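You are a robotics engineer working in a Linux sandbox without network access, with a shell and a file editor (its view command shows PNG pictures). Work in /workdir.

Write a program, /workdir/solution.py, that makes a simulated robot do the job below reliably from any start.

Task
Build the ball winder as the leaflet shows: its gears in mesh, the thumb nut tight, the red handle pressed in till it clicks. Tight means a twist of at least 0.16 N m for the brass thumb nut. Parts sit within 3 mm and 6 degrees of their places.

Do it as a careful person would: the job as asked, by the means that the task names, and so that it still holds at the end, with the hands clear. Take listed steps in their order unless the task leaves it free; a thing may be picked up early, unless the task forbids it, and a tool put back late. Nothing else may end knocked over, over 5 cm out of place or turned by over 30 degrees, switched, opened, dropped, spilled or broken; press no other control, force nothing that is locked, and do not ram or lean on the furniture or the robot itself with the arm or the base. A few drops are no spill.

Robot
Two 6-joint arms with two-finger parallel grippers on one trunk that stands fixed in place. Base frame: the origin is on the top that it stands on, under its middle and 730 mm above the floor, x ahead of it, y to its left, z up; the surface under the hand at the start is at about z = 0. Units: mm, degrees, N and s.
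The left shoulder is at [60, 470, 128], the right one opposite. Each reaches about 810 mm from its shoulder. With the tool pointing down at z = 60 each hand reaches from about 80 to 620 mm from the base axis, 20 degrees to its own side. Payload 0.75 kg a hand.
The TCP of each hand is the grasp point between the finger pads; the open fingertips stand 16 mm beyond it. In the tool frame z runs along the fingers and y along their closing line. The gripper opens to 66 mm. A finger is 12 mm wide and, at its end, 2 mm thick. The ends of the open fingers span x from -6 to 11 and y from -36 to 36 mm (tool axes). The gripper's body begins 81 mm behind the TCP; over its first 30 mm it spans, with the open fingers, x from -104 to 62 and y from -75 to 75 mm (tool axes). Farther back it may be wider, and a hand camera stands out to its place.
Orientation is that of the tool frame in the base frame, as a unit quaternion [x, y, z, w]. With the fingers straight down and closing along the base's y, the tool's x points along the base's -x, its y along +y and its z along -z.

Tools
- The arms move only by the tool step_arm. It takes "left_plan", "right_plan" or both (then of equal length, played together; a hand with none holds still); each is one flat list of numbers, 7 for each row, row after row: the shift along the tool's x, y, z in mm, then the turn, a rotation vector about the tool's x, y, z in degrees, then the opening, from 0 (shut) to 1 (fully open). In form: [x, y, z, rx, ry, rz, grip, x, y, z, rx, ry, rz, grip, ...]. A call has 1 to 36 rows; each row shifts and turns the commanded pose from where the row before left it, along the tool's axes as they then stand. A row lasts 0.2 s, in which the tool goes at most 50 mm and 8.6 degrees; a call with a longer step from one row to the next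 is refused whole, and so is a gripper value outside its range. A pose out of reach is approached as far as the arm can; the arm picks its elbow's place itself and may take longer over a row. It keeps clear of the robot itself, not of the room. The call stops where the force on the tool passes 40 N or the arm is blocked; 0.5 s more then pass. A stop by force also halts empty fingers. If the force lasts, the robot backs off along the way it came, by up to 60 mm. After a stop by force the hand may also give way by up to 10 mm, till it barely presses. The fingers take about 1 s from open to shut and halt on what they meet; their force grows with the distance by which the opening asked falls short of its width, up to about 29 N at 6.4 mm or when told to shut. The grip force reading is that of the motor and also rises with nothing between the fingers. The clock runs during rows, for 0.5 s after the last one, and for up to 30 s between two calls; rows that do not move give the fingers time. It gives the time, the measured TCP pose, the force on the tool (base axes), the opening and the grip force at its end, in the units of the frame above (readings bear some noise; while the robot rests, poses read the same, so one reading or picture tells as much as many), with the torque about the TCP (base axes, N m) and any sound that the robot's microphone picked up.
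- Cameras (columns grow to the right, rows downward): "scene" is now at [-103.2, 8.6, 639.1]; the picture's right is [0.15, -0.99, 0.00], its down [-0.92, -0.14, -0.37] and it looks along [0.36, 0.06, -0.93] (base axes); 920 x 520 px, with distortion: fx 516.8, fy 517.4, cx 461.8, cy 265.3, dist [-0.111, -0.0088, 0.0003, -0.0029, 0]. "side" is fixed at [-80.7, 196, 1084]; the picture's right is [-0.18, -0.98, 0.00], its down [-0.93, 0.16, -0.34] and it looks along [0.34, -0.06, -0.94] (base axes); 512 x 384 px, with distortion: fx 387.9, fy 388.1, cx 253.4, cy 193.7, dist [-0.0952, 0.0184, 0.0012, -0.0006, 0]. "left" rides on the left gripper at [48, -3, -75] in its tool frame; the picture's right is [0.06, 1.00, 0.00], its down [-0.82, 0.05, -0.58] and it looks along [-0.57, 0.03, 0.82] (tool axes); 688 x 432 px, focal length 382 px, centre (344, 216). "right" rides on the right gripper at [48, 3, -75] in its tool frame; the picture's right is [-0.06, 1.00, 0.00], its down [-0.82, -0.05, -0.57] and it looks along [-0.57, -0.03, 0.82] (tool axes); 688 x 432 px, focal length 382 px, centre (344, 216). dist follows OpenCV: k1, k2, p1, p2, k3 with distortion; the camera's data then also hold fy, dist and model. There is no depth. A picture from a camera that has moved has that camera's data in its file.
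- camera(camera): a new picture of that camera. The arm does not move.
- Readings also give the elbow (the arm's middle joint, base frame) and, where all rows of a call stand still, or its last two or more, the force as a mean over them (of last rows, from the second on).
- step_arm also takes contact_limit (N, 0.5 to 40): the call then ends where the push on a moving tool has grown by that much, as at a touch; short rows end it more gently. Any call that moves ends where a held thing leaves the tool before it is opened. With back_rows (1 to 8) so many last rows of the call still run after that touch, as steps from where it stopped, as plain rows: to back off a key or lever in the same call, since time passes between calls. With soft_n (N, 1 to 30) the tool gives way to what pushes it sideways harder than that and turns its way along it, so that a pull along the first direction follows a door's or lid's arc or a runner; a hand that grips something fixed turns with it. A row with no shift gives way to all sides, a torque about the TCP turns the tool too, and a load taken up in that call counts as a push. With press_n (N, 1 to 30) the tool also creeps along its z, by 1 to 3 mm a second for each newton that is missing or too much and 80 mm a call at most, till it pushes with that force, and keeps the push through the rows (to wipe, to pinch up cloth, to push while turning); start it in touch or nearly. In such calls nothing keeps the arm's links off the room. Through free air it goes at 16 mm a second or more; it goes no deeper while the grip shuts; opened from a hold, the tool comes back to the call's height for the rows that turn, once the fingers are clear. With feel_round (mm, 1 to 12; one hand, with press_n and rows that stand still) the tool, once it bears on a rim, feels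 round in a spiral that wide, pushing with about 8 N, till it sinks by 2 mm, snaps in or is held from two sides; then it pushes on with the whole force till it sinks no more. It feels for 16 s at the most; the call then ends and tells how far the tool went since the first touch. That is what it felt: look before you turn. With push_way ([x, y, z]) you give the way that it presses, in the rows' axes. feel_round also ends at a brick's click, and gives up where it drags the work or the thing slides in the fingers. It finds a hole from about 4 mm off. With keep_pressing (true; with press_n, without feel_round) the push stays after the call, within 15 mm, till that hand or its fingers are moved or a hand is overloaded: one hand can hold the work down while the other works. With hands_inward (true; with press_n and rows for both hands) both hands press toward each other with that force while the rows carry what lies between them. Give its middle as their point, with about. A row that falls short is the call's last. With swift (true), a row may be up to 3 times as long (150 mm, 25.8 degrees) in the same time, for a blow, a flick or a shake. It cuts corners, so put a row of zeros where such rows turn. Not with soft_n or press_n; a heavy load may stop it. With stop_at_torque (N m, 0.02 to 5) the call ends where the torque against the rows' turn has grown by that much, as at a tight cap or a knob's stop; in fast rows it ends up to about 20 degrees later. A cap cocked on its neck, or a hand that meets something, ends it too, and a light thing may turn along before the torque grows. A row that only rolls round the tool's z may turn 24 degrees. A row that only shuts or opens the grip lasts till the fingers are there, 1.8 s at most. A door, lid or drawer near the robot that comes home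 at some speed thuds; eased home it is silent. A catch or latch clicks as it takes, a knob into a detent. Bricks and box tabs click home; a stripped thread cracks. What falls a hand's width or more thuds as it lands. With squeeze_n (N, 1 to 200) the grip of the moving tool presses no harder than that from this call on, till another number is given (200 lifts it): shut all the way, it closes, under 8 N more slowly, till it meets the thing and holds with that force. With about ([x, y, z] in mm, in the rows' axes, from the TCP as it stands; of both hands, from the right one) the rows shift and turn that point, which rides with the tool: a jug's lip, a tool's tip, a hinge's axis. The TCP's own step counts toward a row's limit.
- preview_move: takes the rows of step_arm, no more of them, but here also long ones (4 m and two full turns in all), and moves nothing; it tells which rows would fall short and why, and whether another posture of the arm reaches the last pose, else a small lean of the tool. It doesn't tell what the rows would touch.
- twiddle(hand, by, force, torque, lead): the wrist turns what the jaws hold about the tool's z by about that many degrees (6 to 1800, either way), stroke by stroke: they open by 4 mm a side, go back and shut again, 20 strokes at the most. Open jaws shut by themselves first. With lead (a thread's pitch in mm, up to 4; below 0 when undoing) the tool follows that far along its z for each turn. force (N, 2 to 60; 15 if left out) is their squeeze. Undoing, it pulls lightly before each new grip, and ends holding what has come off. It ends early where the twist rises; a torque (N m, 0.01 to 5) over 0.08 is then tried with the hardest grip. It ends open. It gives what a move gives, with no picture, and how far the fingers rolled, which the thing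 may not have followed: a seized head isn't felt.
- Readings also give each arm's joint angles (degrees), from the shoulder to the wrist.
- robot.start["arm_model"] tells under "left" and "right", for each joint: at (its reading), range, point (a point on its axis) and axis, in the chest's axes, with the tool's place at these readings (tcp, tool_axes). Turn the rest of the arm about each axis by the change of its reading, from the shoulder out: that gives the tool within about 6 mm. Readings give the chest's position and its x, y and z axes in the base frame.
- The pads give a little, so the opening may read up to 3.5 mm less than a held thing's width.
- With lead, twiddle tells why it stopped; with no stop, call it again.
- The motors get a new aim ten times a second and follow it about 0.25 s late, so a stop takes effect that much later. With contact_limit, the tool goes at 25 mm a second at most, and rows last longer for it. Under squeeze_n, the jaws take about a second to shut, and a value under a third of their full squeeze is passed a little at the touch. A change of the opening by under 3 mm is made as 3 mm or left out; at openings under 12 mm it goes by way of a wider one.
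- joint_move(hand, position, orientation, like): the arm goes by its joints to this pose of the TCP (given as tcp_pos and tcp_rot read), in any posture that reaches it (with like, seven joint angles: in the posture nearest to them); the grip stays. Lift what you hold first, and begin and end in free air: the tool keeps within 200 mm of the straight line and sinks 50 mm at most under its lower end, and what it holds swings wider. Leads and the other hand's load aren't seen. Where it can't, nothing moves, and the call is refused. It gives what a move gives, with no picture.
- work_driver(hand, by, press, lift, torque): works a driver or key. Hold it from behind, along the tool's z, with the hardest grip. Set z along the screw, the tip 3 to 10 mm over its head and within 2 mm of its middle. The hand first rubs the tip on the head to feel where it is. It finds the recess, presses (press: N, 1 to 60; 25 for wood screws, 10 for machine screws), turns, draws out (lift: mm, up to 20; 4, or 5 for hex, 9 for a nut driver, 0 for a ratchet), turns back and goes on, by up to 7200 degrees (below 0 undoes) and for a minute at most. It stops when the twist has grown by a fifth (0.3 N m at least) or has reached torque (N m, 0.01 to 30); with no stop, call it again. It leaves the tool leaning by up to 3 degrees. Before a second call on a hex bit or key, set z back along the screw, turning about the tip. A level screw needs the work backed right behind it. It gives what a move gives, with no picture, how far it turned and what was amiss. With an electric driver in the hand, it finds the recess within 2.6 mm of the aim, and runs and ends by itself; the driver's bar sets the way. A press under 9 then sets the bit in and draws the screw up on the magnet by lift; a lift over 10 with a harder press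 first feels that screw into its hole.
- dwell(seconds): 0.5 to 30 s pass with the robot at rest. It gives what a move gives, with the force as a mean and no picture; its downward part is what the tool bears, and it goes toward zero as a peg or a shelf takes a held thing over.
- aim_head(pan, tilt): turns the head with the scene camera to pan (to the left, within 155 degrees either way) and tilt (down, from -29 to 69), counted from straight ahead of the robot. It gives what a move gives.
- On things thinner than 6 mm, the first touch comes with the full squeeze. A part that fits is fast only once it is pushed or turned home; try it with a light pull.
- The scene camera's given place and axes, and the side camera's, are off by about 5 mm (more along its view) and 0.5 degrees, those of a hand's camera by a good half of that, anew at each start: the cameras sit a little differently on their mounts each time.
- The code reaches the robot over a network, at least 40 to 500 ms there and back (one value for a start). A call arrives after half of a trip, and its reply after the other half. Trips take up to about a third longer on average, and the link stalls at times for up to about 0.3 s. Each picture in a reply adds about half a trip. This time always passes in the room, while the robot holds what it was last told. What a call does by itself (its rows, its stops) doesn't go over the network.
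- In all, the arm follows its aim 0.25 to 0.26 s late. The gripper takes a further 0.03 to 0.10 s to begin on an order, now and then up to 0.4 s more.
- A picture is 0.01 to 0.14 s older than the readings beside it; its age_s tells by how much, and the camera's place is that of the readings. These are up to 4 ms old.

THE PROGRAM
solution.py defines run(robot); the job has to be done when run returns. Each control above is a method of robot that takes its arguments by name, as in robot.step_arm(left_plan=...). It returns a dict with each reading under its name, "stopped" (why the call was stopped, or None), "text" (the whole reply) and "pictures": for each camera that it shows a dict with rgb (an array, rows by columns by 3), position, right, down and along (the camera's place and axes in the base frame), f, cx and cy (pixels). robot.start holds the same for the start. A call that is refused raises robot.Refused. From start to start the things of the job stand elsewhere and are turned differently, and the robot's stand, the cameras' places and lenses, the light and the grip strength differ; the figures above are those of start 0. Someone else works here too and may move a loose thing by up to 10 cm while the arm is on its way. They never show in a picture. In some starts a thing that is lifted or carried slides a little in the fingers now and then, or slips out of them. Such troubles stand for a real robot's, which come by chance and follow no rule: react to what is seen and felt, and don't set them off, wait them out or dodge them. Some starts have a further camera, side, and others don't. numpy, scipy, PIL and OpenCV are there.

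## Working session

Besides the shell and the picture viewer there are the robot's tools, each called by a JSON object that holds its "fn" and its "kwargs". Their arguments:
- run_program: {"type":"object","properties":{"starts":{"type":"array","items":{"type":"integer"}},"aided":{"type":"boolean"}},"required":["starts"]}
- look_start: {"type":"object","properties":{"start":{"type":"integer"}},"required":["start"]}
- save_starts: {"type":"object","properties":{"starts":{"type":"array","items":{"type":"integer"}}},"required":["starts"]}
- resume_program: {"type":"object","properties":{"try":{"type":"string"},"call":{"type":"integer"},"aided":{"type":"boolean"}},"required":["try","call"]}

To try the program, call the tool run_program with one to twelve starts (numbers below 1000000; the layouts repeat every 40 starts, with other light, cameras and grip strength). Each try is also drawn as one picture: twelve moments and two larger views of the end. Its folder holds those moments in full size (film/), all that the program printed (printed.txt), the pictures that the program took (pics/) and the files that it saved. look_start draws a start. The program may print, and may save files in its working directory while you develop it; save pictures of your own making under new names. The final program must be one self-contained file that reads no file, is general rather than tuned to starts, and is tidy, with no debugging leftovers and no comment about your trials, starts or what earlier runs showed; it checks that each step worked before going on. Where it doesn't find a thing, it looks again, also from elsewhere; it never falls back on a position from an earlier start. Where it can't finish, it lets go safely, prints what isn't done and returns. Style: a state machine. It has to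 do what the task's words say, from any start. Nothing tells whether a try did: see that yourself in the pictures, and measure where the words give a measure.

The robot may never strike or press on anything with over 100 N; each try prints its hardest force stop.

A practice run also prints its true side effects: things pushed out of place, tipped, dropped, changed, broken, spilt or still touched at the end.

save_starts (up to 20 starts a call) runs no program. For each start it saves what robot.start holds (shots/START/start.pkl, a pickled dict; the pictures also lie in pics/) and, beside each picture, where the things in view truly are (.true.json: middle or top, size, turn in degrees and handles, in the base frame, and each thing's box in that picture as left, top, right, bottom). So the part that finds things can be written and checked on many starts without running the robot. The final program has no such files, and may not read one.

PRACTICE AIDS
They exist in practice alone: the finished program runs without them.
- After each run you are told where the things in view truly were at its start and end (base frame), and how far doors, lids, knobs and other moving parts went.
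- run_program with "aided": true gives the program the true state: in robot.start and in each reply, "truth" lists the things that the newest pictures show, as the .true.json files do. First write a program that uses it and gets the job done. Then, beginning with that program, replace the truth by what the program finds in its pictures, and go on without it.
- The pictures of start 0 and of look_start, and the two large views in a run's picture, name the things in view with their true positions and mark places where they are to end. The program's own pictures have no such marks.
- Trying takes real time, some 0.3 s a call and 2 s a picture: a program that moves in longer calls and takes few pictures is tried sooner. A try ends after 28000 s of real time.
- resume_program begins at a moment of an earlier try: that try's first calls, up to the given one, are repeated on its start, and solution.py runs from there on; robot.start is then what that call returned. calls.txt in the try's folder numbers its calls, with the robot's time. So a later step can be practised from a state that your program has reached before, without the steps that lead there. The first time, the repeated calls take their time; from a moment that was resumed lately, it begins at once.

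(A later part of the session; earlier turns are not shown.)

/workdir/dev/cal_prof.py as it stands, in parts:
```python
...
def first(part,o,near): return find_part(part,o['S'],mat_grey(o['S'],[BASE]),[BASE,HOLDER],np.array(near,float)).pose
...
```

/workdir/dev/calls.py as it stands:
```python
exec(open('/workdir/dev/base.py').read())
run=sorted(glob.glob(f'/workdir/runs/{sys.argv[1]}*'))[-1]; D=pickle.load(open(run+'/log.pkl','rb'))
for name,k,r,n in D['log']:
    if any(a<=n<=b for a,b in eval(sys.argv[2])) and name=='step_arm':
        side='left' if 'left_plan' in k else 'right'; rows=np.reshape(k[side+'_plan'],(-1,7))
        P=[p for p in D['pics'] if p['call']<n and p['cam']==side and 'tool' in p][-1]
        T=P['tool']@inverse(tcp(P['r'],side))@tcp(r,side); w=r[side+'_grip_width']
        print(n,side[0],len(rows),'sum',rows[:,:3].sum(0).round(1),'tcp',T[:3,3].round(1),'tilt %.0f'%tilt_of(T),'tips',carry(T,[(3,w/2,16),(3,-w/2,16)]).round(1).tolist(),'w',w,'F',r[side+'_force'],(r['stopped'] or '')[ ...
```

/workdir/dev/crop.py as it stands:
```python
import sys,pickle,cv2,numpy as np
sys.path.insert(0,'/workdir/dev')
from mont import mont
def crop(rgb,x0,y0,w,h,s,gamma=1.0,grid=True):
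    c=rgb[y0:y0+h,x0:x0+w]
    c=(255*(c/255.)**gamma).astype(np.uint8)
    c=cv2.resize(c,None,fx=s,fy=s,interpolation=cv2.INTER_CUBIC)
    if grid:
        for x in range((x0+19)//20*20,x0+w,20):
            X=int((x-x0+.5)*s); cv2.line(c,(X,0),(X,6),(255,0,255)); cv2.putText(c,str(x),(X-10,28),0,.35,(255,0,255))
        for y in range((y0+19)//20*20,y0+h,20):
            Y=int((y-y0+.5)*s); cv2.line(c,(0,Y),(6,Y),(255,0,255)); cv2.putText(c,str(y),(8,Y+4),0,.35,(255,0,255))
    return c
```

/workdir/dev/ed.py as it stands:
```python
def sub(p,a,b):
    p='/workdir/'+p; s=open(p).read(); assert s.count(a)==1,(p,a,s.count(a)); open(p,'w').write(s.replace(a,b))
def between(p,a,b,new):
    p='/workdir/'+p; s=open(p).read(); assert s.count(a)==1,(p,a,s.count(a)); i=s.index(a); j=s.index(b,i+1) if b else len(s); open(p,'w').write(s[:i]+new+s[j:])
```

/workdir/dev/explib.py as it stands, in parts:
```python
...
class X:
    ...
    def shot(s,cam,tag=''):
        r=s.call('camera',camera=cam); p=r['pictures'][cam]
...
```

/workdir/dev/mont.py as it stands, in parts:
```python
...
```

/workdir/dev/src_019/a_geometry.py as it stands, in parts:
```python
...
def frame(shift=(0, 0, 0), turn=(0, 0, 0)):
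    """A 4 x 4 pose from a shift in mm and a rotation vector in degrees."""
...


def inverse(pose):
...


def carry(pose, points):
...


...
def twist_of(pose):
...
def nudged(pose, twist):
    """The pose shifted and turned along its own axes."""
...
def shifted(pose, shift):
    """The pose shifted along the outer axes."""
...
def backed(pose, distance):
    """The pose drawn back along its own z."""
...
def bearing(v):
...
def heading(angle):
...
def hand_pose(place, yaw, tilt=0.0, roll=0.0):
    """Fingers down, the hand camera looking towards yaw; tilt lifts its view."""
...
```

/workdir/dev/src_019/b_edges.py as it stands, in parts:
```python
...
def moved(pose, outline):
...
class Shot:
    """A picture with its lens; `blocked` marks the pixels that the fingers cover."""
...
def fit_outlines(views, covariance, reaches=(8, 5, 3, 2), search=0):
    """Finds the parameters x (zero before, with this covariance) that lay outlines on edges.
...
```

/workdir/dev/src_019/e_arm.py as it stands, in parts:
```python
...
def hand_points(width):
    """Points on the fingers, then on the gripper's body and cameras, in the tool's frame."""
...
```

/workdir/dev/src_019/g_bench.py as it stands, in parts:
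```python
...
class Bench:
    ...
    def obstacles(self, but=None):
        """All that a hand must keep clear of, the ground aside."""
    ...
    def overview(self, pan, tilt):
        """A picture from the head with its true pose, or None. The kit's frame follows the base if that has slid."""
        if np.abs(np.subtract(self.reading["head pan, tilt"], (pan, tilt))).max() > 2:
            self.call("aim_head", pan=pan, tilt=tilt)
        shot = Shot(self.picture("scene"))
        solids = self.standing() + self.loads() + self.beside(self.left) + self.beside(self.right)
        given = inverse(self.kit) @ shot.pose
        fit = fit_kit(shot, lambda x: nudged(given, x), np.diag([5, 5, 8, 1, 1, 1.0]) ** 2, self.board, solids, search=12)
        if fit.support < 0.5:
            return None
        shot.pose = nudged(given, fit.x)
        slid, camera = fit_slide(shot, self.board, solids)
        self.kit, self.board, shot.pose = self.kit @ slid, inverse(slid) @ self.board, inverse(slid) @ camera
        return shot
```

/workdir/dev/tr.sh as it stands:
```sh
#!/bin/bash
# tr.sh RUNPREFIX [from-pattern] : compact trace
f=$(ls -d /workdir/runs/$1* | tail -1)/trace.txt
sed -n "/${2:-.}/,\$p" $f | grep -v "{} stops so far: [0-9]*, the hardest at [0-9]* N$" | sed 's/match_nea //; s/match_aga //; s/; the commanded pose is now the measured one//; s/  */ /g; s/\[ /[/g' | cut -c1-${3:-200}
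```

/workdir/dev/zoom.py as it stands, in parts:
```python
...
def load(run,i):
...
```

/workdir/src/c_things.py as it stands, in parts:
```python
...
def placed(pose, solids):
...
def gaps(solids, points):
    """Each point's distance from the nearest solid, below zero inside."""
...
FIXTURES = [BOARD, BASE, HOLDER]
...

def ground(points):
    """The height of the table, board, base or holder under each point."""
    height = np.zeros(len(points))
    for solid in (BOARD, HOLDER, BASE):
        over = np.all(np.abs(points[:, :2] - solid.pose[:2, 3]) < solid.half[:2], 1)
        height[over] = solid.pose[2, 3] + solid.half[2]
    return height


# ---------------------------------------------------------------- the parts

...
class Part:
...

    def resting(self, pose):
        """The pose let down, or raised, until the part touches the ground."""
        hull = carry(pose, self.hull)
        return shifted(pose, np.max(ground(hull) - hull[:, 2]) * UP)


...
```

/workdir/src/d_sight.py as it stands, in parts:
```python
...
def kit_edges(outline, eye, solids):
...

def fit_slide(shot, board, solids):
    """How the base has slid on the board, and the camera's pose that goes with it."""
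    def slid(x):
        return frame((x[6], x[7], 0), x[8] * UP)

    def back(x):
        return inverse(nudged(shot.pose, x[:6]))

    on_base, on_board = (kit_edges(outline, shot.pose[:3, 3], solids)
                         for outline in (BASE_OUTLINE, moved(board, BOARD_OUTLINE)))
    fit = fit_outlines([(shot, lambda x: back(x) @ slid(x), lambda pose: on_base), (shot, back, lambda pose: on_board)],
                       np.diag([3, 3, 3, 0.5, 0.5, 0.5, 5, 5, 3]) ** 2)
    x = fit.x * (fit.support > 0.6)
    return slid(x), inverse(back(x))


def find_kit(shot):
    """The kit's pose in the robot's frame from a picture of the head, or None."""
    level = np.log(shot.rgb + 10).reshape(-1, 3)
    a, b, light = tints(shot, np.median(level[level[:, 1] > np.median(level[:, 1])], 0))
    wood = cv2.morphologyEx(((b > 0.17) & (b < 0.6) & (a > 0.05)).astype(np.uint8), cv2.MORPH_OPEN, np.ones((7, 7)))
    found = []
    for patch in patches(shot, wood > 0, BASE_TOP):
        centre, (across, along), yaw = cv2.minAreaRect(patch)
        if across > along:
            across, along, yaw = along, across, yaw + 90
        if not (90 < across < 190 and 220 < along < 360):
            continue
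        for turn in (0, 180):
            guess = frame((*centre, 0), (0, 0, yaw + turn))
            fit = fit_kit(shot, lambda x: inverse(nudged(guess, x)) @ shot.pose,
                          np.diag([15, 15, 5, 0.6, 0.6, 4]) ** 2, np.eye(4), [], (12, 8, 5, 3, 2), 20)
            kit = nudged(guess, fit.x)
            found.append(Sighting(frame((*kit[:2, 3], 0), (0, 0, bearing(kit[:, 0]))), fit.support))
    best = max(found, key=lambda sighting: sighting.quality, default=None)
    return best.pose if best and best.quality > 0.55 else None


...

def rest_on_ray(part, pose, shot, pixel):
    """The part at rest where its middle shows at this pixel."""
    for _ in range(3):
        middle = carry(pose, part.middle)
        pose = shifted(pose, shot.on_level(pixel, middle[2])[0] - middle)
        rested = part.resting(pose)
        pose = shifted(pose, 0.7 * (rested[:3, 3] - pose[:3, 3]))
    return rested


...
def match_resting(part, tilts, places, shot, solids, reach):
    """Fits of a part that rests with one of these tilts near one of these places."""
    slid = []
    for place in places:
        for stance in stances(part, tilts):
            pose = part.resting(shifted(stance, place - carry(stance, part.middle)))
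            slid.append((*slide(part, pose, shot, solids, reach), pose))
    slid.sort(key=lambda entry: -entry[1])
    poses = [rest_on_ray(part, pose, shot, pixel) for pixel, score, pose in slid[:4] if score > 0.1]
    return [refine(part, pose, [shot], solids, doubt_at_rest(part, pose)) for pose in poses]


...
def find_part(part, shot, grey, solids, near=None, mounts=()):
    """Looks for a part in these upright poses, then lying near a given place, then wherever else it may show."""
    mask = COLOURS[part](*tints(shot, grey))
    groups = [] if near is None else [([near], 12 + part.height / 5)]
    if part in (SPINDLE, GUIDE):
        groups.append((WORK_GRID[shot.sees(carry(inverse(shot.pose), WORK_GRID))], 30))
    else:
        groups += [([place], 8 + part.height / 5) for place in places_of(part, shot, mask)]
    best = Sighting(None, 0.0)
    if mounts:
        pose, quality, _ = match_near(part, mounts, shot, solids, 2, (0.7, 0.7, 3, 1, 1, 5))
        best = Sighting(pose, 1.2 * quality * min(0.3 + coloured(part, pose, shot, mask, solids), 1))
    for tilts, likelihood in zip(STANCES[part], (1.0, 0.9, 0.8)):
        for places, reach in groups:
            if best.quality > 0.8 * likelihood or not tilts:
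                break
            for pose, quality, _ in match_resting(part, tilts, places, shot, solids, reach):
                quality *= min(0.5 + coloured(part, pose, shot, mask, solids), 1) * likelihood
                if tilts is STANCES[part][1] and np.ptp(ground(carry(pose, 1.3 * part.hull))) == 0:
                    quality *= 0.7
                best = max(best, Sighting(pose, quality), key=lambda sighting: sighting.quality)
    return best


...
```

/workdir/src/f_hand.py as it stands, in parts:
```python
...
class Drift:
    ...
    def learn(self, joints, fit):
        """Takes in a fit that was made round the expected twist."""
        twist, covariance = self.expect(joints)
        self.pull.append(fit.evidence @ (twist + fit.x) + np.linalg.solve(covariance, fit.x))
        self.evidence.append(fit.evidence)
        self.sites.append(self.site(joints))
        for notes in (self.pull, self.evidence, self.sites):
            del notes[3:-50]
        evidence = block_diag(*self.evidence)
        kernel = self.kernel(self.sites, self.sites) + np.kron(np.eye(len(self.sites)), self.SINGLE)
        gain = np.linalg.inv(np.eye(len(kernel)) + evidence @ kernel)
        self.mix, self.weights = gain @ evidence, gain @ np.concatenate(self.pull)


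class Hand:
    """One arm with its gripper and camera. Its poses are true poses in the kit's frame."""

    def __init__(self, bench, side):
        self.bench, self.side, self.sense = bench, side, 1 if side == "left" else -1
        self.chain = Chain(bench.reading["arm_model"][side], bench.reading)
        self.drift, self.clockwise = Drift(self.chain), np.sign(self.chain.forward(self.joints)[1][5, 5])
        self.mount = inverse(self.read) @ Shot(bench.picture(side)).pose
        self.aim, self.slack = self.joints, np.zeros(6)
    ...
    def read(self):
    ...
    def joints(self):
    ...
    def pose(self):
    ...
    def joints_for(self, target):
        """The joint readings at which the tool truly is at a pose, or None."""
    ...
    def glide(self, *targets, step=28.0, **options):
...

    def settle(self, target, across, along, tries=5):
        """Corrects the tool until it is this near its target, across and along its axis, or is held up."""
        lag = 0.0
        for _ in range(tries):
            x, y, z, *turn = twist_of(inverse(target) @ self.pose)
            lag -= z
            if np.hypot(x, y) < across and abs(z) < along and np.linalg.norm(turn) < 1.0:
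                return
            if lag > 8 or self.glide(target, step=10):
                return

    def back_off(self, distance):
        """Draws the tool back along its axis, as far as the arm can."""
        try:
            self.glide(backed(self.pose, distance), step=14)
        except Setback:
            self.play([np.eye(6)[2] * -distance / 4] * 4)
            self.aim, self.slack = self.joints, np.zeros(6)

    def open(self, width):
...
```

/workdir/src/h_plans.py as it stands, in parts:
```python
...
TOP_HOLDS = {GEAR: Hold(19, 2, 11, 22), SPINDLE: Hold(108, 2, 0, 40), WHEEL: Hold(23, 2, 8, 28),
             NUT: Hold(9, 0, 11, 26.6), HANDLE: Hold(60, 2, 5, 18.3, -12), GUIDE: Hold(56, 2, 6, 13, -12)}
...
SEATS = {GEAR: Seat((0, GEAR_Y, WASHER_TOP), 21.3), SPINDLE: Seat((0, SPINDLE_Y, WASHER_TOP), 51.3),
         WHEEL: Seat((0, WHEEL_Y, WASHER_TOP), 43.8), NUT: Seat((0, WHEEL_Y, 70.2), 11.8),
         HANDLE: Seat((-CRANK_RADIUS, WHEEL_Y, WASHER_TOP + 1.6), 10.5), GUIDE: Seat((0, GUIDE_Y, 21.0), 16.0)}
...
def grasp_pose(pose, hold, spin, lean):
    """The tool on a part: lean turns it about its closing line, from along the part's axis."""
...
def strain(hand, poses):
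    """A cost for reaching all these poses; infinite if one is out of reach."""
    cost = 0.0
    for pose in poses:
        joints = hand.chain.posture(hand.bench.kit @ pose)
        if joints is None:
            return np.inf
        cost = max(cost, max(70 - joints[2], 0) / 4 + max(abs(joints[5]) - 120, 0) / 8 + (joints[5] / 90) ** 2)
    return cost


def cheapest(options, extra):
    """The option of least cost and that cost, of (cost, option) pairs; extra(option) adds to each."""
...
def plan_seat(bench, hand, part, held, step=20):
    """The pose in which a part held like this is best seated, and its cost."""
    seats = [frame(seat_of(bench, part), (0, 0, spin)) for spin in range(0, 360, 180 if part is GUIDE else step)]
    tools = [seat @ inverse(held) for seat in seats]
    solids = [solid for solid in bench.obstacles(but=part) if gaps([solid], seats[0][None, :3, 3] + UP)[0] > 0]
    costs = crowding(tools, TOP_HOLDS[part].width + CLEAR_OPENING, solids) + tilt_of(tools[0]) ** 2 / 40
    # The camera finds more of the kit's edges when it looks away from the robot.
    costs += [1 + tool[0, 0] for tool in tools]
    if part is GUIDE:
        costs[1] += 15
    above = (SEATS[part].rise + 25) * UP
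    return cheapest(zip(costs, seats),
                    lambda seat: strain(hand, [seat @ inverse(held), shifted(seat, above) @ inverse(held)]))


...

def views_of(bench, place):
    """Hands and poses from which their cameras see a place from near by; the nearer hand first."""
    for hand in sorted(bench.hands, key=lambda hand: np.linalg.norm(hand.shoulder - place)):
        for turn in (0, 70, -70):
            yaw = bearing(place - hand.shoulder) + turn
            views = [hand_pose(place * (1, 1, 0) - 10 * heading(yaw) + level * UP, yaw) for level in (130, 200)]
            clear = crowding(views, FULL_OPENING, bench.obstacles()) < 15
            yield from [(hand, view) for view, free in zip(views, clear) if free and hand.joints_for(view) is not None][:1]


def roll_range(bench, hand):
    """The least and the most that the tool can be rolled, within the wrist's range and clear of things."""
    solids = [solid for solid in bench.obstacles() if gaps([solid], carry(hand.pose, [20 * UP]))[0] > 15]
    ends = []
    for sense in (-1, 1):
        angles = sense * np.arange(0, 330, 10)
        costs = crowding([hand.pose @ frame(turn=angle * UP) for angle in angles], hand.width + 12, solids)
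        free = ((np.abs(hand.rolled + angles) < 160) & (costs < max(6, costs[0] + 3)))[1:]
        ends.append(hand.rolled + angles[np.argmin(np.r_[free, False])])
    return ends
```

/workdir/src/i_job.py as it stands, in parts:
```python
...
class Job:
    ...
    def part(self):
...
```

```bash
cd /workdir && grep -n "stopped" runs/024_start{50,57,61,65,67,72,77}/trace.txt | cut -c1-260; dev/tr.sh 024_start67 "== align .146" 200 | head -42;  dev/tr.sh 024_start61 "== press .277" 200 | grep -v "push\|glide"
```

```text
runs/024_start50/trace.txt:215:   [197 t=404.6] step_arm {'stop_at_torque': 0.12} stopped in row 28 (right hand): the torque grew by the amount asked; the commanded pose is now the measured one
runs/024_start57/trace.txt:220:   [202 t=356.0] step_arm {'stop_at_torque': 0.12} stopped in row 9 (right hand): the torque grew by the amount asked; the commanded pose is now the measured one
runs/024_start57/trace.txt:255:   [229 t=412.4] step_arm {} stopped in row 2 (left hand): the force on the tool passed its limit at 40 N (the readings are from after the stop); the commanded pose is now the measured one
runs/024_start61/trace.txt:226:   [206 t=458.6] step_arm {'stop_at_torque': 0.12} stopped in row 9 (right hand): the torque grew by the amount asked; the commanded pose is now the measured one
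runs/024_start65/trace.txt:208:   [195 t=359.6] step_arm {'stop_at_torque': 0.12} stopped in row 23 (right hand): the torque grew by the amount asked; the commanded pose is now the measured one
runs/024_start65/trace.txt:239:   [221 t=410.5] step_arm {} stopped in row 2 (left hand): the force on the tool passed its limit at 48 N (the readings are from after the stop); the commanded pose is now the measured one
runs/024_start67/trace.txt:234:   [209 t=439.0] step_arm {'stop_at_torque': 0.12} stopped in row 21 (right hand): the torque grew by the amount asked; the commanded pose is now the measured one
runs/024_start72/trace.txt:208:   [209 t=356.0] step_arm {'stop_at_torque': 0.12} stopped in row 15 (left hand): the torque grew by the amount asked; the commanded pose is now the measured one
runs/024_start77/trace.txt:195:   [177 t=322.1] step_arm {'stop_at_torque': 0.12} stopped in row 23 (right hand): the torque grew by the amount asked; the commanded pose is now the measured one
== align [146] t=262.9 real=374 thumb nut left
 [149] pic 42 l d=1.4/0.3 at [3.9 -73.5 121.3] w 25.1
 thumb nut q0.44 [0.4 -74.3 103.3] tilt 0.5 yaw -79.9
 [151] pic 43 l d=0.1/0.1 at [3.8 -72.6 111.4] w 25.1
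 thumb nut q0.52 [0.3 -73.5 93.3] tilt 0.4 yaw -79.8
== enter [151] t=276.8 real=392 thumb nut left
 [152] glide to [-0. -74.6 89. ] miss [1.1 -0.9 0.5] [0.1 -0.2 0.2] F [1.7, -1.4, 4.0]
 [153] glide to [-0. -74.6 86.5] miss [-0.5 0.8 -3.8] [0.2 0.3 0.1] F [3.3, -10.7, 0.1]
 [154] glide to [-0. -74.6 79.7] miss [0.1 -0.2 -2.3] [-0.2 0. 0.3] F [-2.1, 5.0, -1.0]
 [155] pic 44 l d=0.2/0.0 at [3.5 -73.7 95.4] w 25.1
 thumb nut q0.23 [0.1 -74.8 77.5] tilt 0.1 yaw -79.6
 SETBACK the thumb nut does not show in the fingers
== recover [155] t=281.7 real=401 thumb nut left
== survey [157] t=287.2 real=406 thumb nut left
 [159] pic 45 overview True [-0.1 0.1 0. ]
 find_part thumb nut q0.86 [2. -74.7 71.7] tilt 0.2 yaw 0.0
 find_part handle q0.83 [82.5 176.3 16.1] tilt 87.3 yaw 17.3
 find_part yarn guide q0.97 [105.7 244.8 10.9] tilt 0.6 yaw 0.2
== search [159] t=292.7 real=412 thumb nut left
 [161] pic 46 r d=1.0/0.2 at [7.6 -77.3 124.4] w 66.0
 find_part thumb nut q0.55 [-0.4 -74.6 76. ] tilt 0.4 yaw -0.0
== choose [161] t=301.2 real=418 thumb nut left
== approach [161] t=301.2 real=419 thumb nut right
 [163] pic 47 r d=0.1/0.1 at [-2. -74.5 150.5] w 46.8
 match_lyi thumb nut q0.77 [-0.6 -74.6 76.1] tilt 0.4 yaw -0.0
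 [164] settle 0x [-0.5 -0.2 -2. ] F [-1.1, 2.1, 5.7]
 [165] pic 48 r d=0.1/0.1 at [-0.3 -74.5 120.1] w 46.8
 match_lyi thumb nut q0.88 [-0.5 -74.8 76.3] tilt 0.4 yaw -0.1
== take [165] t=309.0 real=425 thumb nut right
 [167] settle 0x [0.4 -0.4 -1.1] F [0.1, 1.7, 4.5]
== screw [168] t=314.1 real=430 thumb nut right
 [169] roll 150 Tz 0.02 j6 154.0 F [-2.1, -0.8, 3.6]
 [172] pic 49 r d=1.1/0.2 at [0.7 -75.3 94.6] w 38.1
 thumb nut q0.67 [0. -74.6 75.8] tilt 0.1 yaw -0.1
 [172] settle 0x [-0.2 1. 0.7] F [-0.9, -2.7, 1.6]
 [174] roll 310 Tz 0.13 j6 154.0 F [0.7, 0.7, 3.4]
 [176] settle 0x [-0.4 1.2 0.6] F [-0.4, -1.5, 1.5]
 [178] roll 310 Tz 0.06 j6 154.0 F [-1.4, -0.7, -0.2]
 [181] pic 50 r d=0.1/0.0 at [0.2 -75.7 93.1] w 38.8
 thumb nut q0.68 [0. -74.6 74.3] tilt 0.1 yaw -0.1
 [181] settle 0x [-0.8 0.8 0.6] F [-0.8, -3.2, 0.5]
 [183] roll 310 Tz 0.06 j6 153.0 F [-1.3, -7.5, -0.3]
== press [277] t=596.0 real=826 yarn guide left
== release [280] t=602.2 real=840 yarn guide left
== verify [282] t=607.3 real=844 yarn guide left
 [283] pic 73 l d=0.2/0.1 at [-8.5 120.8 127.5] w 32.8
 yarn guide q0.63 [0.1 119.6 21.2] tilt 0.4 yaw -0.2
 [285] pic 74 l d=0.2/0.2 at [16.2 121.1 125.1] w 32.8
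 match_loo yarn guide q0.60 [0.2 120.1 20.9] tilt 0.6 yaw -25.0
== choose [285] t=611.0 real=849 yarn guide left
== approach [285] t=611.0 real=849 yarn guide left
 [287] pic 75 l d=0.4/0.1 at [-10.7 123.3 138.1] w 32.8
 match_lyi yarn guide q0.67 [0.3 120. 20.9] tilt 0.6 yaw -25.0
 [288] settle 0x [0.8 0. 1. ] F [-0.3, -1.6, 5.6]
 [289] pic 76 l d=0.7/0.1 at [-4. 121.7 103.2] w 32.8
 match_lyi yarn guide q0.58 [0.4 119.7 21.1] tilt 0.5 yaw -24.9
== take [289] t=617.8 real=855 yarn guide left
 [292] settle 1x [0.4 1. 0.6] F [-1.6, -1.4, 3.8]
== press [293] t=624.2 real=860 yarn guide left
== release [296] t=631.0 real=873 yarn guide left
== verify [298] t=636.1 real=881 yarn guide left
 [299] pic 77 l d=0.2/0.1 at [-10.1 116.2 124.7] w 32.0
 yarn guide q0.60 [0.6 119.6 20.1] tilt 0.5 yaw -0.3
 [301] pic 78 l d=0.2/0.0 at [15.3 121. 125.4] w 32.0
 match_loo yarn guide q0.67 [-1. 119.5 21.7] tilt 0.3 yaw 8.8
== choose [301] t=639.8 real=886 yarn guide left
== approach [301] t=639.8 real=886 yarn guide left
 [304] pic 79 l d=0.8/0.3 at [10.8 121.2 137. ] w 32.0
 match_lyi yarn guide q0.41 [-1.3 119. 21.7] tilt 0.3 yaw 8.9
 [305] settle 0x [0.1 -0.2 -0.9] F [1.8, -0.5, 5.7]
 [306] pic 80 l d=0.2/0.0 at [3.1 120. 106.4] w 32.0
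 match_lyi yarn guide q0.42 [-0.9 119.8 21.9] tilt 0.3 yaw 8.8
== take [306] t=653.2 real=896 yarn guide left
 [308] settle 0x [-0.6 0.5 -1.2] F [1.1, -0.2, 5.8]
== press [309] t=658.1 real=900 yarn guide left
== release [312] t=664.0 real=911 yarn guide left
== verify [314] t=669.5 real=919 yarn guide left
 [315] pic 81 l d=0.2/0.1 at [8.7 117.8 125.9] w 32.8
 yarn guide q0.56 [0.7 120.1 20.9] tilt 0.7 yaw 0.1
 [318] pic 82 l d=0.1/0.0 at [18. 121.1 126.5] w 32.8
 match_loo yarn guide q0.61 [0.5 119.4 21.5] tilt 0.4 yaw -0.1
== finish [318] t=681.0 real=929 left
```

```bash
cd /workdir && cat > dev/t_j3.py <<'P'
exec(open('/workdir/dev/base.py').read())
for d in sorted(glob.glob('/workdir/runs/024*')+glob.glob('/workdir/runs/01[78]*')):
    D=pickle.load(open(d+'/log.pkl','rb')); st=sorted(D['check'].keys()); out=[]
    tr=[l.split() for l in open(d+'/trace.txt') if l.startswith('== ')]
    R={n:r for name,k,r,n in D['log']}
    for t in tr:
        if t[1] in('enter','take'):
            n=int(t[2][1:-1]); side=t[-1]; r=R[max(k for k in R if k<=n)]
            out.append(f"{t[5][:3]}{t[1][0]}{side[0]}{r[side+'_joint angles'][3]:.0f}")
    print(d[-12:],' '.join(out))
P
python3 dev/t_j3.py
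```

```text
/017_start10 smatl126 smael70 spitl133 spiel69 cratr141 craer102 thutl97 thutr69 thuer103 hantl38 hantl48 hantl48 hantl44 hantl62 yartl126 yartl106
s/017_start2 smatl113 smael85 spitl130 spiel82 cratr121 craer89 craer87 craer87 thutl89 thuel57 hantr83 yartl133
s/017_start3 smatl87 smael87 spitl129 spiel84 cratr123 craer89 thutr86 thuer90 thutr90 hantl157 yartl135
s/017_start6 smatl74 smael85 spitl135 spiel82 spiel85 cratr125 cratr125 craer88 thutr113 thuer92 hantl120 hantl72 yartl134 yartl115
/018_start15 smatl95 smael84 spitl139 spiel80 cratr135 cratr66 craer89 thutr98 thuer78 thutr90 hantl102 hantl113 haner109 haner110 yartl134 yarel118
/018_start17 smatl93 smael85 spitl137 spiel81 cratr128 craer88 thutr98 thuer90 hantl135 haner102 yartl133 yarel118 yartl124
/018_start18 smatr73 smatr61 smaer73 spitl138 spiel80 cratr127 craer87 thutr109 thuer92 hantl106 hantr73 hanel63 yartl133 yarel118
/018_start22 smatl86 smael69 spitl127 spiel65 cratr93 craer100 cratr66 craer99 thutl104
/018_start32 smatl94 smael78 spitl136 spiel81 cratr129 craer86 thutl104 thuel56 thutr89 hantl120 hantl68 haner92 yartl132 yarel118
s/018_start7 smatl104 smael85 spitl138 spiel80 cratr104 craer87 thutr76 thuer93 hantl107 haner83 yartl133 yarel118
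/024_start50 smatl126 smael70 spitl133 spiel67 cratr141 craer101 thutl104 thutr70 thuer102 hantl36 haner119 yartl126 yarel108
/024_start57 smatl93 smael85 spitl137 spiel81 cratr127 craer88 thutr97 thuer89 hantl134 haner102 yartl133 yarel119
/024_start61 smatl83 smael86 spitl136 spiel81 cratr124 craer88 thutr87 thutr69 thuer89 hantl110 haner104 yartl134 yarel119 yartl120 yartl113
/024_start62 smatl86 smael68 spitl127 spiel65 cratr94 craer100 thutl104 thuel55
/024_start65 smatr108 smaer82 spitl75 spiel66 cratr140 craer100 thutr85 thuer101 hantl138 haner108 yartl126 yarel107
/024_start67 smatl101 smael85 spitl137 spiel81 cratr115 craer87 thutl73 thuel58 thutr90 hantl118 haner85 yartl133 yarel118
/024_start72 smatl94 smael75 spitl136 spiel81 cratr128 craer86 thutl104 thuel58 hantl120 hantl71 haner95 yartl133 yarel119
/024_start77 smatr103 smaer78 spitl135 spiel82 cratr129 craer88 thutr76 thuer90 hantl140 haner108 yartl134 yarel119
```

```bash
cd /workdir && dev/tr.sh 024_start57 "== choose .215" 200 | head -24; python3 dev/calls.py 024_start57 "[(224,232)]"; dev/tr.sh 024_start65 "== choose .212" 200 | head -16; python3 dev/calls.py 024_start65 "[(216,224)]"
```

```text
== choose [215] t=376.2 real=538 handle right
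== approach [215] t=376.2 real=540 handle left
 [217] pic 57 l d=1.4/0.3 at [47.5 191.1 79.6] w 22.4
 match_lyi handle q0.87 [71. 161.5 15.2] tilt 87.4 yaw 177.8
 [218] settle 0x [-0.8 -1. 0.6] F [-0.7, -1.4, 6.3]
 [219] pic 58 l d=0.5/0.3 at [62.1 191.2 48.4] w 22.4
 match_lyi handle q0.79 [71. 161.2 14.8] tilt 87.9 yaw 177.4
== choose [220] t=393.5 real=557 handle left
== approach [220] t=393.5 real=560 handle left
 [222] pic 59 l d=0.8/0.2 at [67.4 163.4 79. ] w 22.4
 match_lyi handle q0.80 [71.2 161.7 15.3] tilt 87.1 yaw 178.6
 [223] settle 0x [-0.1 0.3 -0.2] F [4.7, -10.2, -1.9]
 [224] pic 60 l d=0.1/0.0 at [63.4 191.9 49.5] w 22.4
 match_lyi handle q0.77 [71. 161.3 14.8] tilt 86.8 yaw 177.9
== take [224] t=403.6 real=573 handle left
 [229 t=412.4] step_arm {} stopped in row 2 (left hand): the force on the tool passed its limit at 40 N (the readings are from after the stop)
 [229] settle 3x [0.9 -0.4 -1.9] F [-1.4, 3.6, 2.0]
 [232] pic 61 l d=0.1/0.0 at [68. 193.9 57.3] w 10.9
 handle q0.88 [70.1 163.6 43.1] tilt 86.4 yaw 178.2
== route [232] t=415.1 real=589 handle left
== hand_over [232] t=415.1 real=589 handle left
 [235] pic 62 l d=1.0/0.4 at [76.2 -37.4 177.9] w 10.9
 handle q0.77 [88.2 -30.9 147.4] tilt 44.8 yaw -28.1
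 [238] settle 1x [0. -0.2 1.6] F [-1.2, 12.4, 1.8]
225 l 2 sum [0.8 0.8 1. ] tcp [ 63.6 192.1  49.2] tilt 15 tips [[78.8, 194.3, 36.7], [57.2, 195.5, 30.9]] w 22.4 F [2.0, -10.2, -2.4] 
226 l 4 sum [ 2.  -1.1 29. ] tcp [ 69.8 192.4  29.9] tilt 15 tips [[85.1, 194.7, 17.5], [63.2, 195.8, 11.5]] w 22.7 F [-2.5, 0.7, 12.7] 
227 l 2 sum [-0.6  0.5  2.1] tcp [ 70.1 192.3  30. ] tilt 15 tips [[85.5, 194.6, 17.5], [63.3, 195.7, 11.5]] w 23.0 F [-8.8, 4.4, 22.3] 
228 l 2 sum [-1.  -0.4  1.9] tcp [ 70.2 192.4  29.9] tilt 15 tips [[85.7, 194.6, 17.5], [63.5, 195.8, 11.4]] w 23.0 F [-9.9, 8.7, 32.2] 
229 l 2 sum [-5.   3.8 -0.4] tcp [ 69.8 192.2  29.9] tilt 16 tips [[85.0, 194.5, 17.5], [63.5, 195.6, 11.5]] w 22.4 F [-1.4, 3.6, 2.0] stopped in row 2 (le
230 l 2 sum [0. 0. 0.] tcp [ 69.6 191.6  29.9] tilt 16 tips [[79.3, 194.1, 16.0], [68.8, 194.7, 13.1]] w 10.9 F [-0.1, -1.9, 1.2] 
231 l 4 sum [ -2.1   8.6 -33.6] tcp [ 67.5 193.6  57.3] tilt 15 tips [[77.1, 196.1, 43.3], [66.6, 196.7, 40.4]] w 10.9 F [-1.5, -0.1, -8.2] 
== choose [212] t=390.1 real=586 handle right
== approach [212] t=390.1 real=588 handle left
 [214] pic 53 l d=0.3/0.2 at [-90.2 253.5 68.9] w 31.6
 match_lyi handle q0.61 [-90. 217.3 3.6] tilt 87.3 yaw -179.2
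 [215] settle 0x [-0.2 0.7 0.6] F [-1.1, 0.8, 6.1]
 [216] pic 54 l LOOSE d=0.0/0.0 at [-89.7 247.1 38. ] w 22.7
 match_lyi handle q0.78 [-90.5 216.7 3.4] tilt 88.3 yaw -179.5
== take [216] t=402.1 real=602 handle left
 [221 t=410.5] step_arm {} stopped in row 2 (left hand): the force on the tool passed its limit at 48 N (the readings are from after the stop)
 [221] settle 3x [0.5 -0.8 -1.8] F [-0.6, 3.6, -0.5]
 [224] pic 55 l LOOSE d=0.0/0.0 at [-91.4 247.2 46.2] w 10.8
 handle q0.78 [-91.3 218.6 34.3] tilt 86.5 yaw -179.9
== route [224] t=413.4 real=616 handle left
== hand_over [224] t=413.4 real=616 handle left
 [227] pic 56 l d=0.5/0.3 at [75.3 13.9 177.6] w 10.8
 handle q0.72 [86.5 21.7 150.5] tilt 44.0 yaw -42.9
217 l 2 sum [-0.8 -1.7 -1. ] tcp [-90.  246.9  37.5] tilt 0 tips [[-74.2, 249.9, 21.4], [-105.8, 249.8, 21.6]] w 31.6 F [-0.6, -2.6, 3.9] 
218 l 4 sum [ 0.5  0.1 22.8] tcp [-91.3 247.6  17.7] tilt 0 tips [[-75.5, 250.6, 1.7], [-107.1, 250.3, 1.7]] w 31.6 F [0.8, 6.4, 11.4] 
219 l 2 sum [-5.3  0.9 -0.9] tcp [-91.3 247.4  17.7] tilt 0 tips [[-75.4, 250.6, 1.8], [-107.0, 250.3, 1.7]] w 31.6 F [0.6, 14.0, 13.8] 
220 l 2 sum [4.  1.1 4.5] tcp [-91.3 247.3  17.6] tilt 0 tips [[-75.5, 250.4, 1.6], [-107.1, 250.3, 1.6]] w 31.6 F [-3.8, 7.5, 33.2] 
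221 l 2 sum [-0.4  1.2  1.7] tcp [-91.3 247.3  17.7] tilt 0 tips [[-75.5, 250.4, 1.7], [-107.1, 250.3, 1.7]] w 31.6 F [-0.6, 3.6, -0.5] stopped in row 2 (le
222 l 2 sum [0. 0. 0.] tcp [-91.3 247.7  17.7] tilt 0 tips [[-85.9, 250.8, 1.7], [-96.7, 250.7, 1.7]] w 10.8 F [-0.9, 4.4, 0.2] 
223 l 4 sum [ -3.4  -0.3 -34.4] tcp [-91.5 247.1  46.2] tilt 1 tips [[-86.2, 250.4, 30.2], [-97.0, 250.3, 30.3]] w 10.8 F [-1.4, -1.4, -8.7] 
```

```bash
cd /workdir && cp -r src dev/src_024 && python3 - <<'P'
exec(open('dev/ed.py').read())
between('src/d_sight.py','def fit_slide(','def find_kit(','''def fit_slide(shot, board, solids):
    """How the base has slid on the board, the camera's pose that goes with it, and the share of edges that fit."""
    on_base, on_board = (kit_edges(outline, shot.pose[:3, 3], solids)
                         for outline in (BASE_OUTLINE, moved(board, BOARD_OUTLINE)))

    def back(x):
        return inverse(nudged(shot.pose, x[:6]))

    def attempt(turn, search):
        def slid(x):
            return frame((x[6], x[7], 0), (x[8] + turn) * UP)

        views = [(shot, lambda x: back(x) @ slid(x), lambda pose: on_base), (shot, back, lambda pose: on_board)]
        fit = fit_outlines(views, np.diag([5, 5, 8, 1, 1, 1, 12, 12, 3]) ** 2, search=search)
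        return slid(fit.x), inverse(back(fit.x)), fit.support

    return max((attempt(0, 11), attempt(0, 35), attempt(7, 35), attempt(-7, 35)), key=lambda found: found[2])


''')
between('src/g_bench.py','''        given = inverse(self.kit) @ shot.pose
''',None,'''        shot.pose = inverse(self.kit) @ shot.pose
        slid, camera, support = fit_slide(shot, self.board, solids)
        if support < 0.5:
            return None
        self.kit, self.board, shot.pose = self.kit @ slid, inverse(slid) @ self.board, inverse(slid) @ camera
        if np.linalg.norm(twist_of(slid)) > 3:
            for hand in self.hands:
                hand.drift.forget()
        return shot
''')
between('src/f_hand.py','''        for notes in (self.pull, self.evidence, self.sites):
''','''class Hand:''','''        self.forget(keep=50)

    def forget(self, keep=0):
        """Keeps the first three fits and so many of the latest."""
        for notes in (self.pull, self.evidence, self.sites):
            del notes[3:max(len(notes) - keep, 0)]
        if self.sites:
            evidence = block_diag(*self.evidence)
            kernel = self.kernel(self.sites, self.sites) + np.kron(np.eye(len(self.sites)), self.SINGLE)
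            gain = np.linalg.inv(np.eye(len(kernel)) + evidence @ kernel)
            self.mix, self.weights = gain @ evidence, gain @ np.concatenate(self.pull)


''')
between('src/f_hand.py','''    def settle(self''','''    def back_off(''','''    def settle(self, target, across, along, tries=5):
        """Corrects the tool until it is this near its target, across and along its axis; held up, it goes no deeper."""
        before = np.inf
        for _ in range(tries):
            x, y, z, *turn = twist_of(inverse(target) @ self.pose)
            if z < 0 and abs(z - before) < 0.3:
                target, z = backed(target, -z), 0.0
            if np.hypot(x, y) < across and abs(z) < along and np.linalg.norm(turn) < 1.0:
                return
            if self.glide(target, step=10):
                return
            before = z

''')
sub('src/h_plans.py','''        cost = max(cost, max(70 - joints[2], 0) / 4 + max(abs(joints[5]) - 120, 0) / 8 + (joints[5] / 90) ** 2)
''','''        stretch = max(70 - joints[2], 0) / 4 + max(50 - joints[2], 0) ** 2 / 8
        cost = max(cost, stretch + max(abs(joints[5]) - 120, 0) / 8 + (joints[5] / 90) ** 2)
''')
sub('src/h_plans.py','''    above = (SEATS[part].rise + 25) * UP
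    return cheapest(zip(costs, seats),
                    lambda seat: strain(hand, [seat @ inverse(held), shifted(seat, above) @ inverse(held)]))
''','''
    def reaching(seat):
        tool = seat @ inverse(held)
        upright = [grasp_pose(seat, TOP_HOLDS[part], bearing(-tool[:3, 0]) - bearing(seat[:3, 0]), 0)] * (part is NUT)
        return strain(hand, [tool, shifted(tool, (SEATS[part].rise + 25) * UP)] + upright)

    return cheapest(zip(costs, seats), reaching)
''')
between('src/h_plans.py','''def views_of(''','''def roll_range(''','''def views_of(bench, place):
    """Hands and poses from which their cameras see a place from near by; the nearer hand first."""
    points, solids = np.vstack(hand_points(FULL_OPENING)), bench.obstacles()
    for hand in sorted(bench.hands, key=lambda hand: np.linalg.norm(hand.shoulder - place)):
        for turn in (0, 70, -70):
            yaw = bearing(place - hand.shoulder) + turn
            views = [hand_pose(place * (1, 1, 0) - 10 * heading(yaw) + level * UP, yaw) for level in (130, 165, 200)]
            clear = [view for view in views if gaps(solids + [BACKDROP], carry(view, points)).min() > 22]
            yield from [(hand, view) for view in clear if hand.joints_for(view) is not None][:1]


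''')
P
cat > dev/t_slide.py <<'P'
exec(open('/workdir/dev/base.py').read())
BY={p.name:p for p in PARTS}
for run in sys.argv[1:]:
  for d in sorted(glob.glob(f'/workdir/runs/{run}*')):
    P=pickle.load(open(d+'/log.pkl','rb'))['pics']; out=[]
    for i,v in enumerate(P):
        if v['cam']=='scene' and 'pose' in v and i<100:
            S=Shot(dict(v['pic'],rgb=cv2.imdecode(v['pic']['rgb'],1))); S.pose=inverse(v['kit'])@S.pose
            sol=[s for n,T in v['poses'].items() for s in placed(T,BY[n].solids)]
            prev=[q for q in P[:i] if 'board' in q]; t=time.time()
            # board before this overview
            b=P[i-1]['board'] if i else np.eye(4)
            slid,cam,sup=fit_slide(S,b,sol); new=twist_of(inverse(inverse(slid)@b))[[0,1,5]]; old=twist_of(inverse(v['board']))[[0,1,5]]
            out.append(f'{i}:{sup:.2f}{(new-old).round(1).tolist()}')
    print(d[-12:],' '.join(out),'%.2fs'%(time.time()-t))
P
python3 dev/t_slide.py 024
```

```text
/024_start50 3:0.95[0.0, -0.2, 0.0] 16:0.95[0.0, -0.0, 0.0] 25:0.97[0.0, -0.1, 0.0] 38:0.99[0.0, -0.1, 0.0] 42:0.99[0.0, -0.1, 0.0] 56:0.99[0.1, -0.5, 0.0] 66:0.99[0.0, -0.2, 0.0] 0.09s
/024_start57 3:0.95[-0.0, -0.2, 0.0] 16:0.96[-0.0, -0.1, 0.0] 25:0.99[-0.0, -0.1, 0.0] 31:0.99[-0.0, -0.1, 0.0] 41:0.99[-0.0, -0.2, 0.0] 56:0.99[-0.0, -0.1, 0.0] 68:0.99[-0.0, -0.1, 0.0] 0.07s
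/024_start61 3:0.95[-0.0, 0.2, 0.0] 16:0.96[-0.0, 0.2, -0.0] 17:0.98[0.0, 0.1, 0.0] 26:0.99[0.0, 0.2, -0.0] 39:0.99[-0.0, 0.1, -0.0] 43:0.99[0.0, 0.1, -0.0] 58:0.99[0.0, 0.4, -0.0] 68:0.99[0.0, 0.3, 0.0] 0.07s
/024_start62 3:0.92[-0.0, -0.1, 0.0] 16:0.93[0.0, 0.0, -0.0] 25:0.96[0.0, 0.0, -0.0] 38:0.99[0.0, -0.0, 0.0] 47:0.98[-1.2, 24.5, 0.0] 49:0.98[-1.2, 24.0, 0.0] 58:0.98[-1.2, 24.2, 0.0] 74:0.98[-1.3, 24.6, 0.0] 90:0.98[-1.3, 24.6, 0.0] 0.07s
/024_start65 3:0.94[-0.0, -0.2, 0.0] 16:0.95[0.0, -0.2, 0.0] 29:0.97[0.0, -0.1, 0.0] 38:0.99[0.0, -0.2, 0.0] 52:0.99[-0.0, -0.5, 0.0] 62:0.99[0.0, -0.2, 0.0] 0.07s
/024_start67 3:0.93[-0.0, 0.3, 0.0] 16:0.95[0.0, 0.4, -0.0] 25:0.97[0.0, 0.3, 0.0] 38:0.99[0.0, 0.2, -0.0] 45:0.99[0.0, 0.4, -0.0] 57:0.99[-0.0, -0.1, 0.0] 67:0.99[-0.0, 0.2, -0.0] 0.07s
/024_start72 3:0.93[0.0, 0.0, 0.0] 16:0.93[0.0, 0.1, -0.0] 25:0.96[0.1, 0.0, -0.0] 38:0.99[0.0, -0.0, -0.0] 53:0.99[0.0, 0.2, -0.0] 57:0.99[0.0, 0.1, -0.0] 67:0.99[0.0, 0.1, -0.0] 0.07s
/024_start77 3:0.96[-0.0, -0.2, 0.0] 16:0.96[-0.0, -0.1, 0.0] 29:0.98[-0.0, -0.1, 0.0] 38:0.98[-0.0, -0.1, 0.0] 52:0.99[-0.1, -0.2, -0.0] 62:0.99[-0.0, -0.1, -0.0] 0.07s
```

```bash
cd /workdir && python3 - <<'P'
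exec(open('dev/ed.py').read())
between('src/c_things.py','def ground(points):','# ---------------------------------------------------------------- the parts','''def ground(points, solids=()):
    """The height under each point of the table, board, holder or base, or of the wheel if it is among the solids."""
    height = np.zeros(len(points))
    for solid in FIXTURES + [solid for solid in solids if solid.round and solid.half[0] > 50 and solid.pose[2, 2] > 0.99]:
        spans = np.abs(points[:, :2] - solid.pose[:2, 3]) / solid.half[:2]
        over = (np.hypot(*spans.T) if solid.round else spans.max(1)) < 1
        height = np.maximum(height, over * (solid.pose[2, 3] + solid.half[2]))
    return height


''')
sub('src/c_things.py','''    def resting(self, pose):''','''    def resting(self, pose, solids=()):''')
sub('src/c_things.py','''np.max(ground(hull) - hull[:, 2])''','''np.max(ground(hull, solids) - hull[:, 2])''')
sub('src/d_sight.py','''def rest_on_ray(part, pose, shot, pixel):''','''def rest_on_ray(part, pose, shot, pixel, solids):''')
sub('src/d_sight.py','''rested = part.resting(pose)''','''rested = part.resting(pose, solids)''')
sub('src/d_sight.py','''pose = part.resting(shifted(stance, place - carry(stance, part.middle)))''','''pose = part.resting(shifted(stance, place - carry(stance, part.middle)), solids)''')
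sub('src/d_sight.py','''rest_on_ray(part, pose, shot, pixel) for''','''rest_on_ray(part, pose, shot, pixel, solids) for''')
sub('src/d_sight.py','''np.ptp(ground(carry(pose, 1.3 * part.hull))) == 0''','''np.ptp(ground(carry(pose, 1.3 * part.hull), solids)) == 0''')
P
grep -n "BASE_TOP + part.height" src/*.py; ls dev; sed -n 1,40p dev/t_plan.py
```

```text
src/d_sight.py:188:    if part.height > 50 or pose[2, 3] > BASE_TOP + part.height:
__pycache__
an_col.py
an_drift.py
an_fr.py
an_fr2.py
an_fr3.py
an_hyst.py
an_leaf.py
an_reach.py
an_reach2.py
an_tau.py
an_tau2.py
an_tau3.py
base.py
build.sh
cal_finger.py
cal_kit.py
cal_lathe.py
cal_prof.py
cal_ring.py
calls.py
crop.py
dbg.py
ed.py
explib.py
kin.py
kit.pkl
lay.py
mont.py
mounts.pkl
off.py
show.py
src_016
src_019
src_024
sum.sh
t1.py
t2.py
t3.py
t4.py
t5.py
t6.py
t7.py
t_flip.py
t_j3.py
t_loop.py
t_plan.py
t_scene.py
t_slide.py
tr.sh
zoom.py
exec(open('/workdir/dev/base.py').read())
class R:
    Refused=Exception
    def __init__(s,i): s.start=start(i)
    def camera(s,camera): return dict(pictures={camera:s.start['pictures'][camera]})
for i in eval(sys.argv[1]):
    b=Bench(R(i)); S=Shot(b.picture('scene')); b.kit=find_kit(S); S=b.overview(*b.reading['head pan, tilt']); grey=mat_grey(S,FIXTURES)
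    row=f'{i:2d}'; t=time.time()
    for p in PARTS:
        s=find_part(p,S,grey,FIXTURES+b.standing(),None,[GUIDE_STAND]*(p is GUIDE)); b.poses[p]=s.pose; row+=f' {s.quality:.2f}'
    row+=f' g{np.linalg.norm(s.pose[:3,3]-GUIDE_STAND[:3,3]):.0f}'; b.poses[GUIDE]=GUIDE_STAND
    for p in PARTS:
        try: g=plan_grasp(b,p)
        except Setback as e: row+=f' | {e}'; continue
        held=inverse(g.pose)@b.poses[p]; c=crowding([g.pose],g.opening,b.obstacles(but=p))[0]; del b.poses[p]
        row+=f' |{g.hand.side[0]} t{tilt_of(g.pose):.0f} c{c:.0f}'+(' narrow' if g.opening-g.hold.width<15 else '')
        g.hand.load,g.hand.held,hand=p,held,g.hand
        if g.hold is not TOP_HOLDS[p]:
            row+=f' z{g.hold.z}'
            if seat_costs(b,p)[b.other(hand)]>=40 or takeovers(p,held)[0][0]>=30: row+=' RELAY'; plan_rest(b,hand); hand=None
            else: tool,g2=plan_meeting(b,hand); row+=f' meet{tilt_of(tool):.0f}/{tilt_of(g2.pose):.0f}'; held=inverse(g2.pose)@tool@held; hand=g2.hand
        if hand:
            seat,cost=plan_seat(b,hand,p,held); row+=f' s{cost:.0f}'
            if cost>=40: row+=' RELAY'; plan_rest(b,g.hand)
        g.hand.load=None; b.poses[p]=frame(seat_of(b,p),(0,0,180*(p is WHEEL)))
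    print(row,f'{time.time()-t:.0f}s',flush=True)
```

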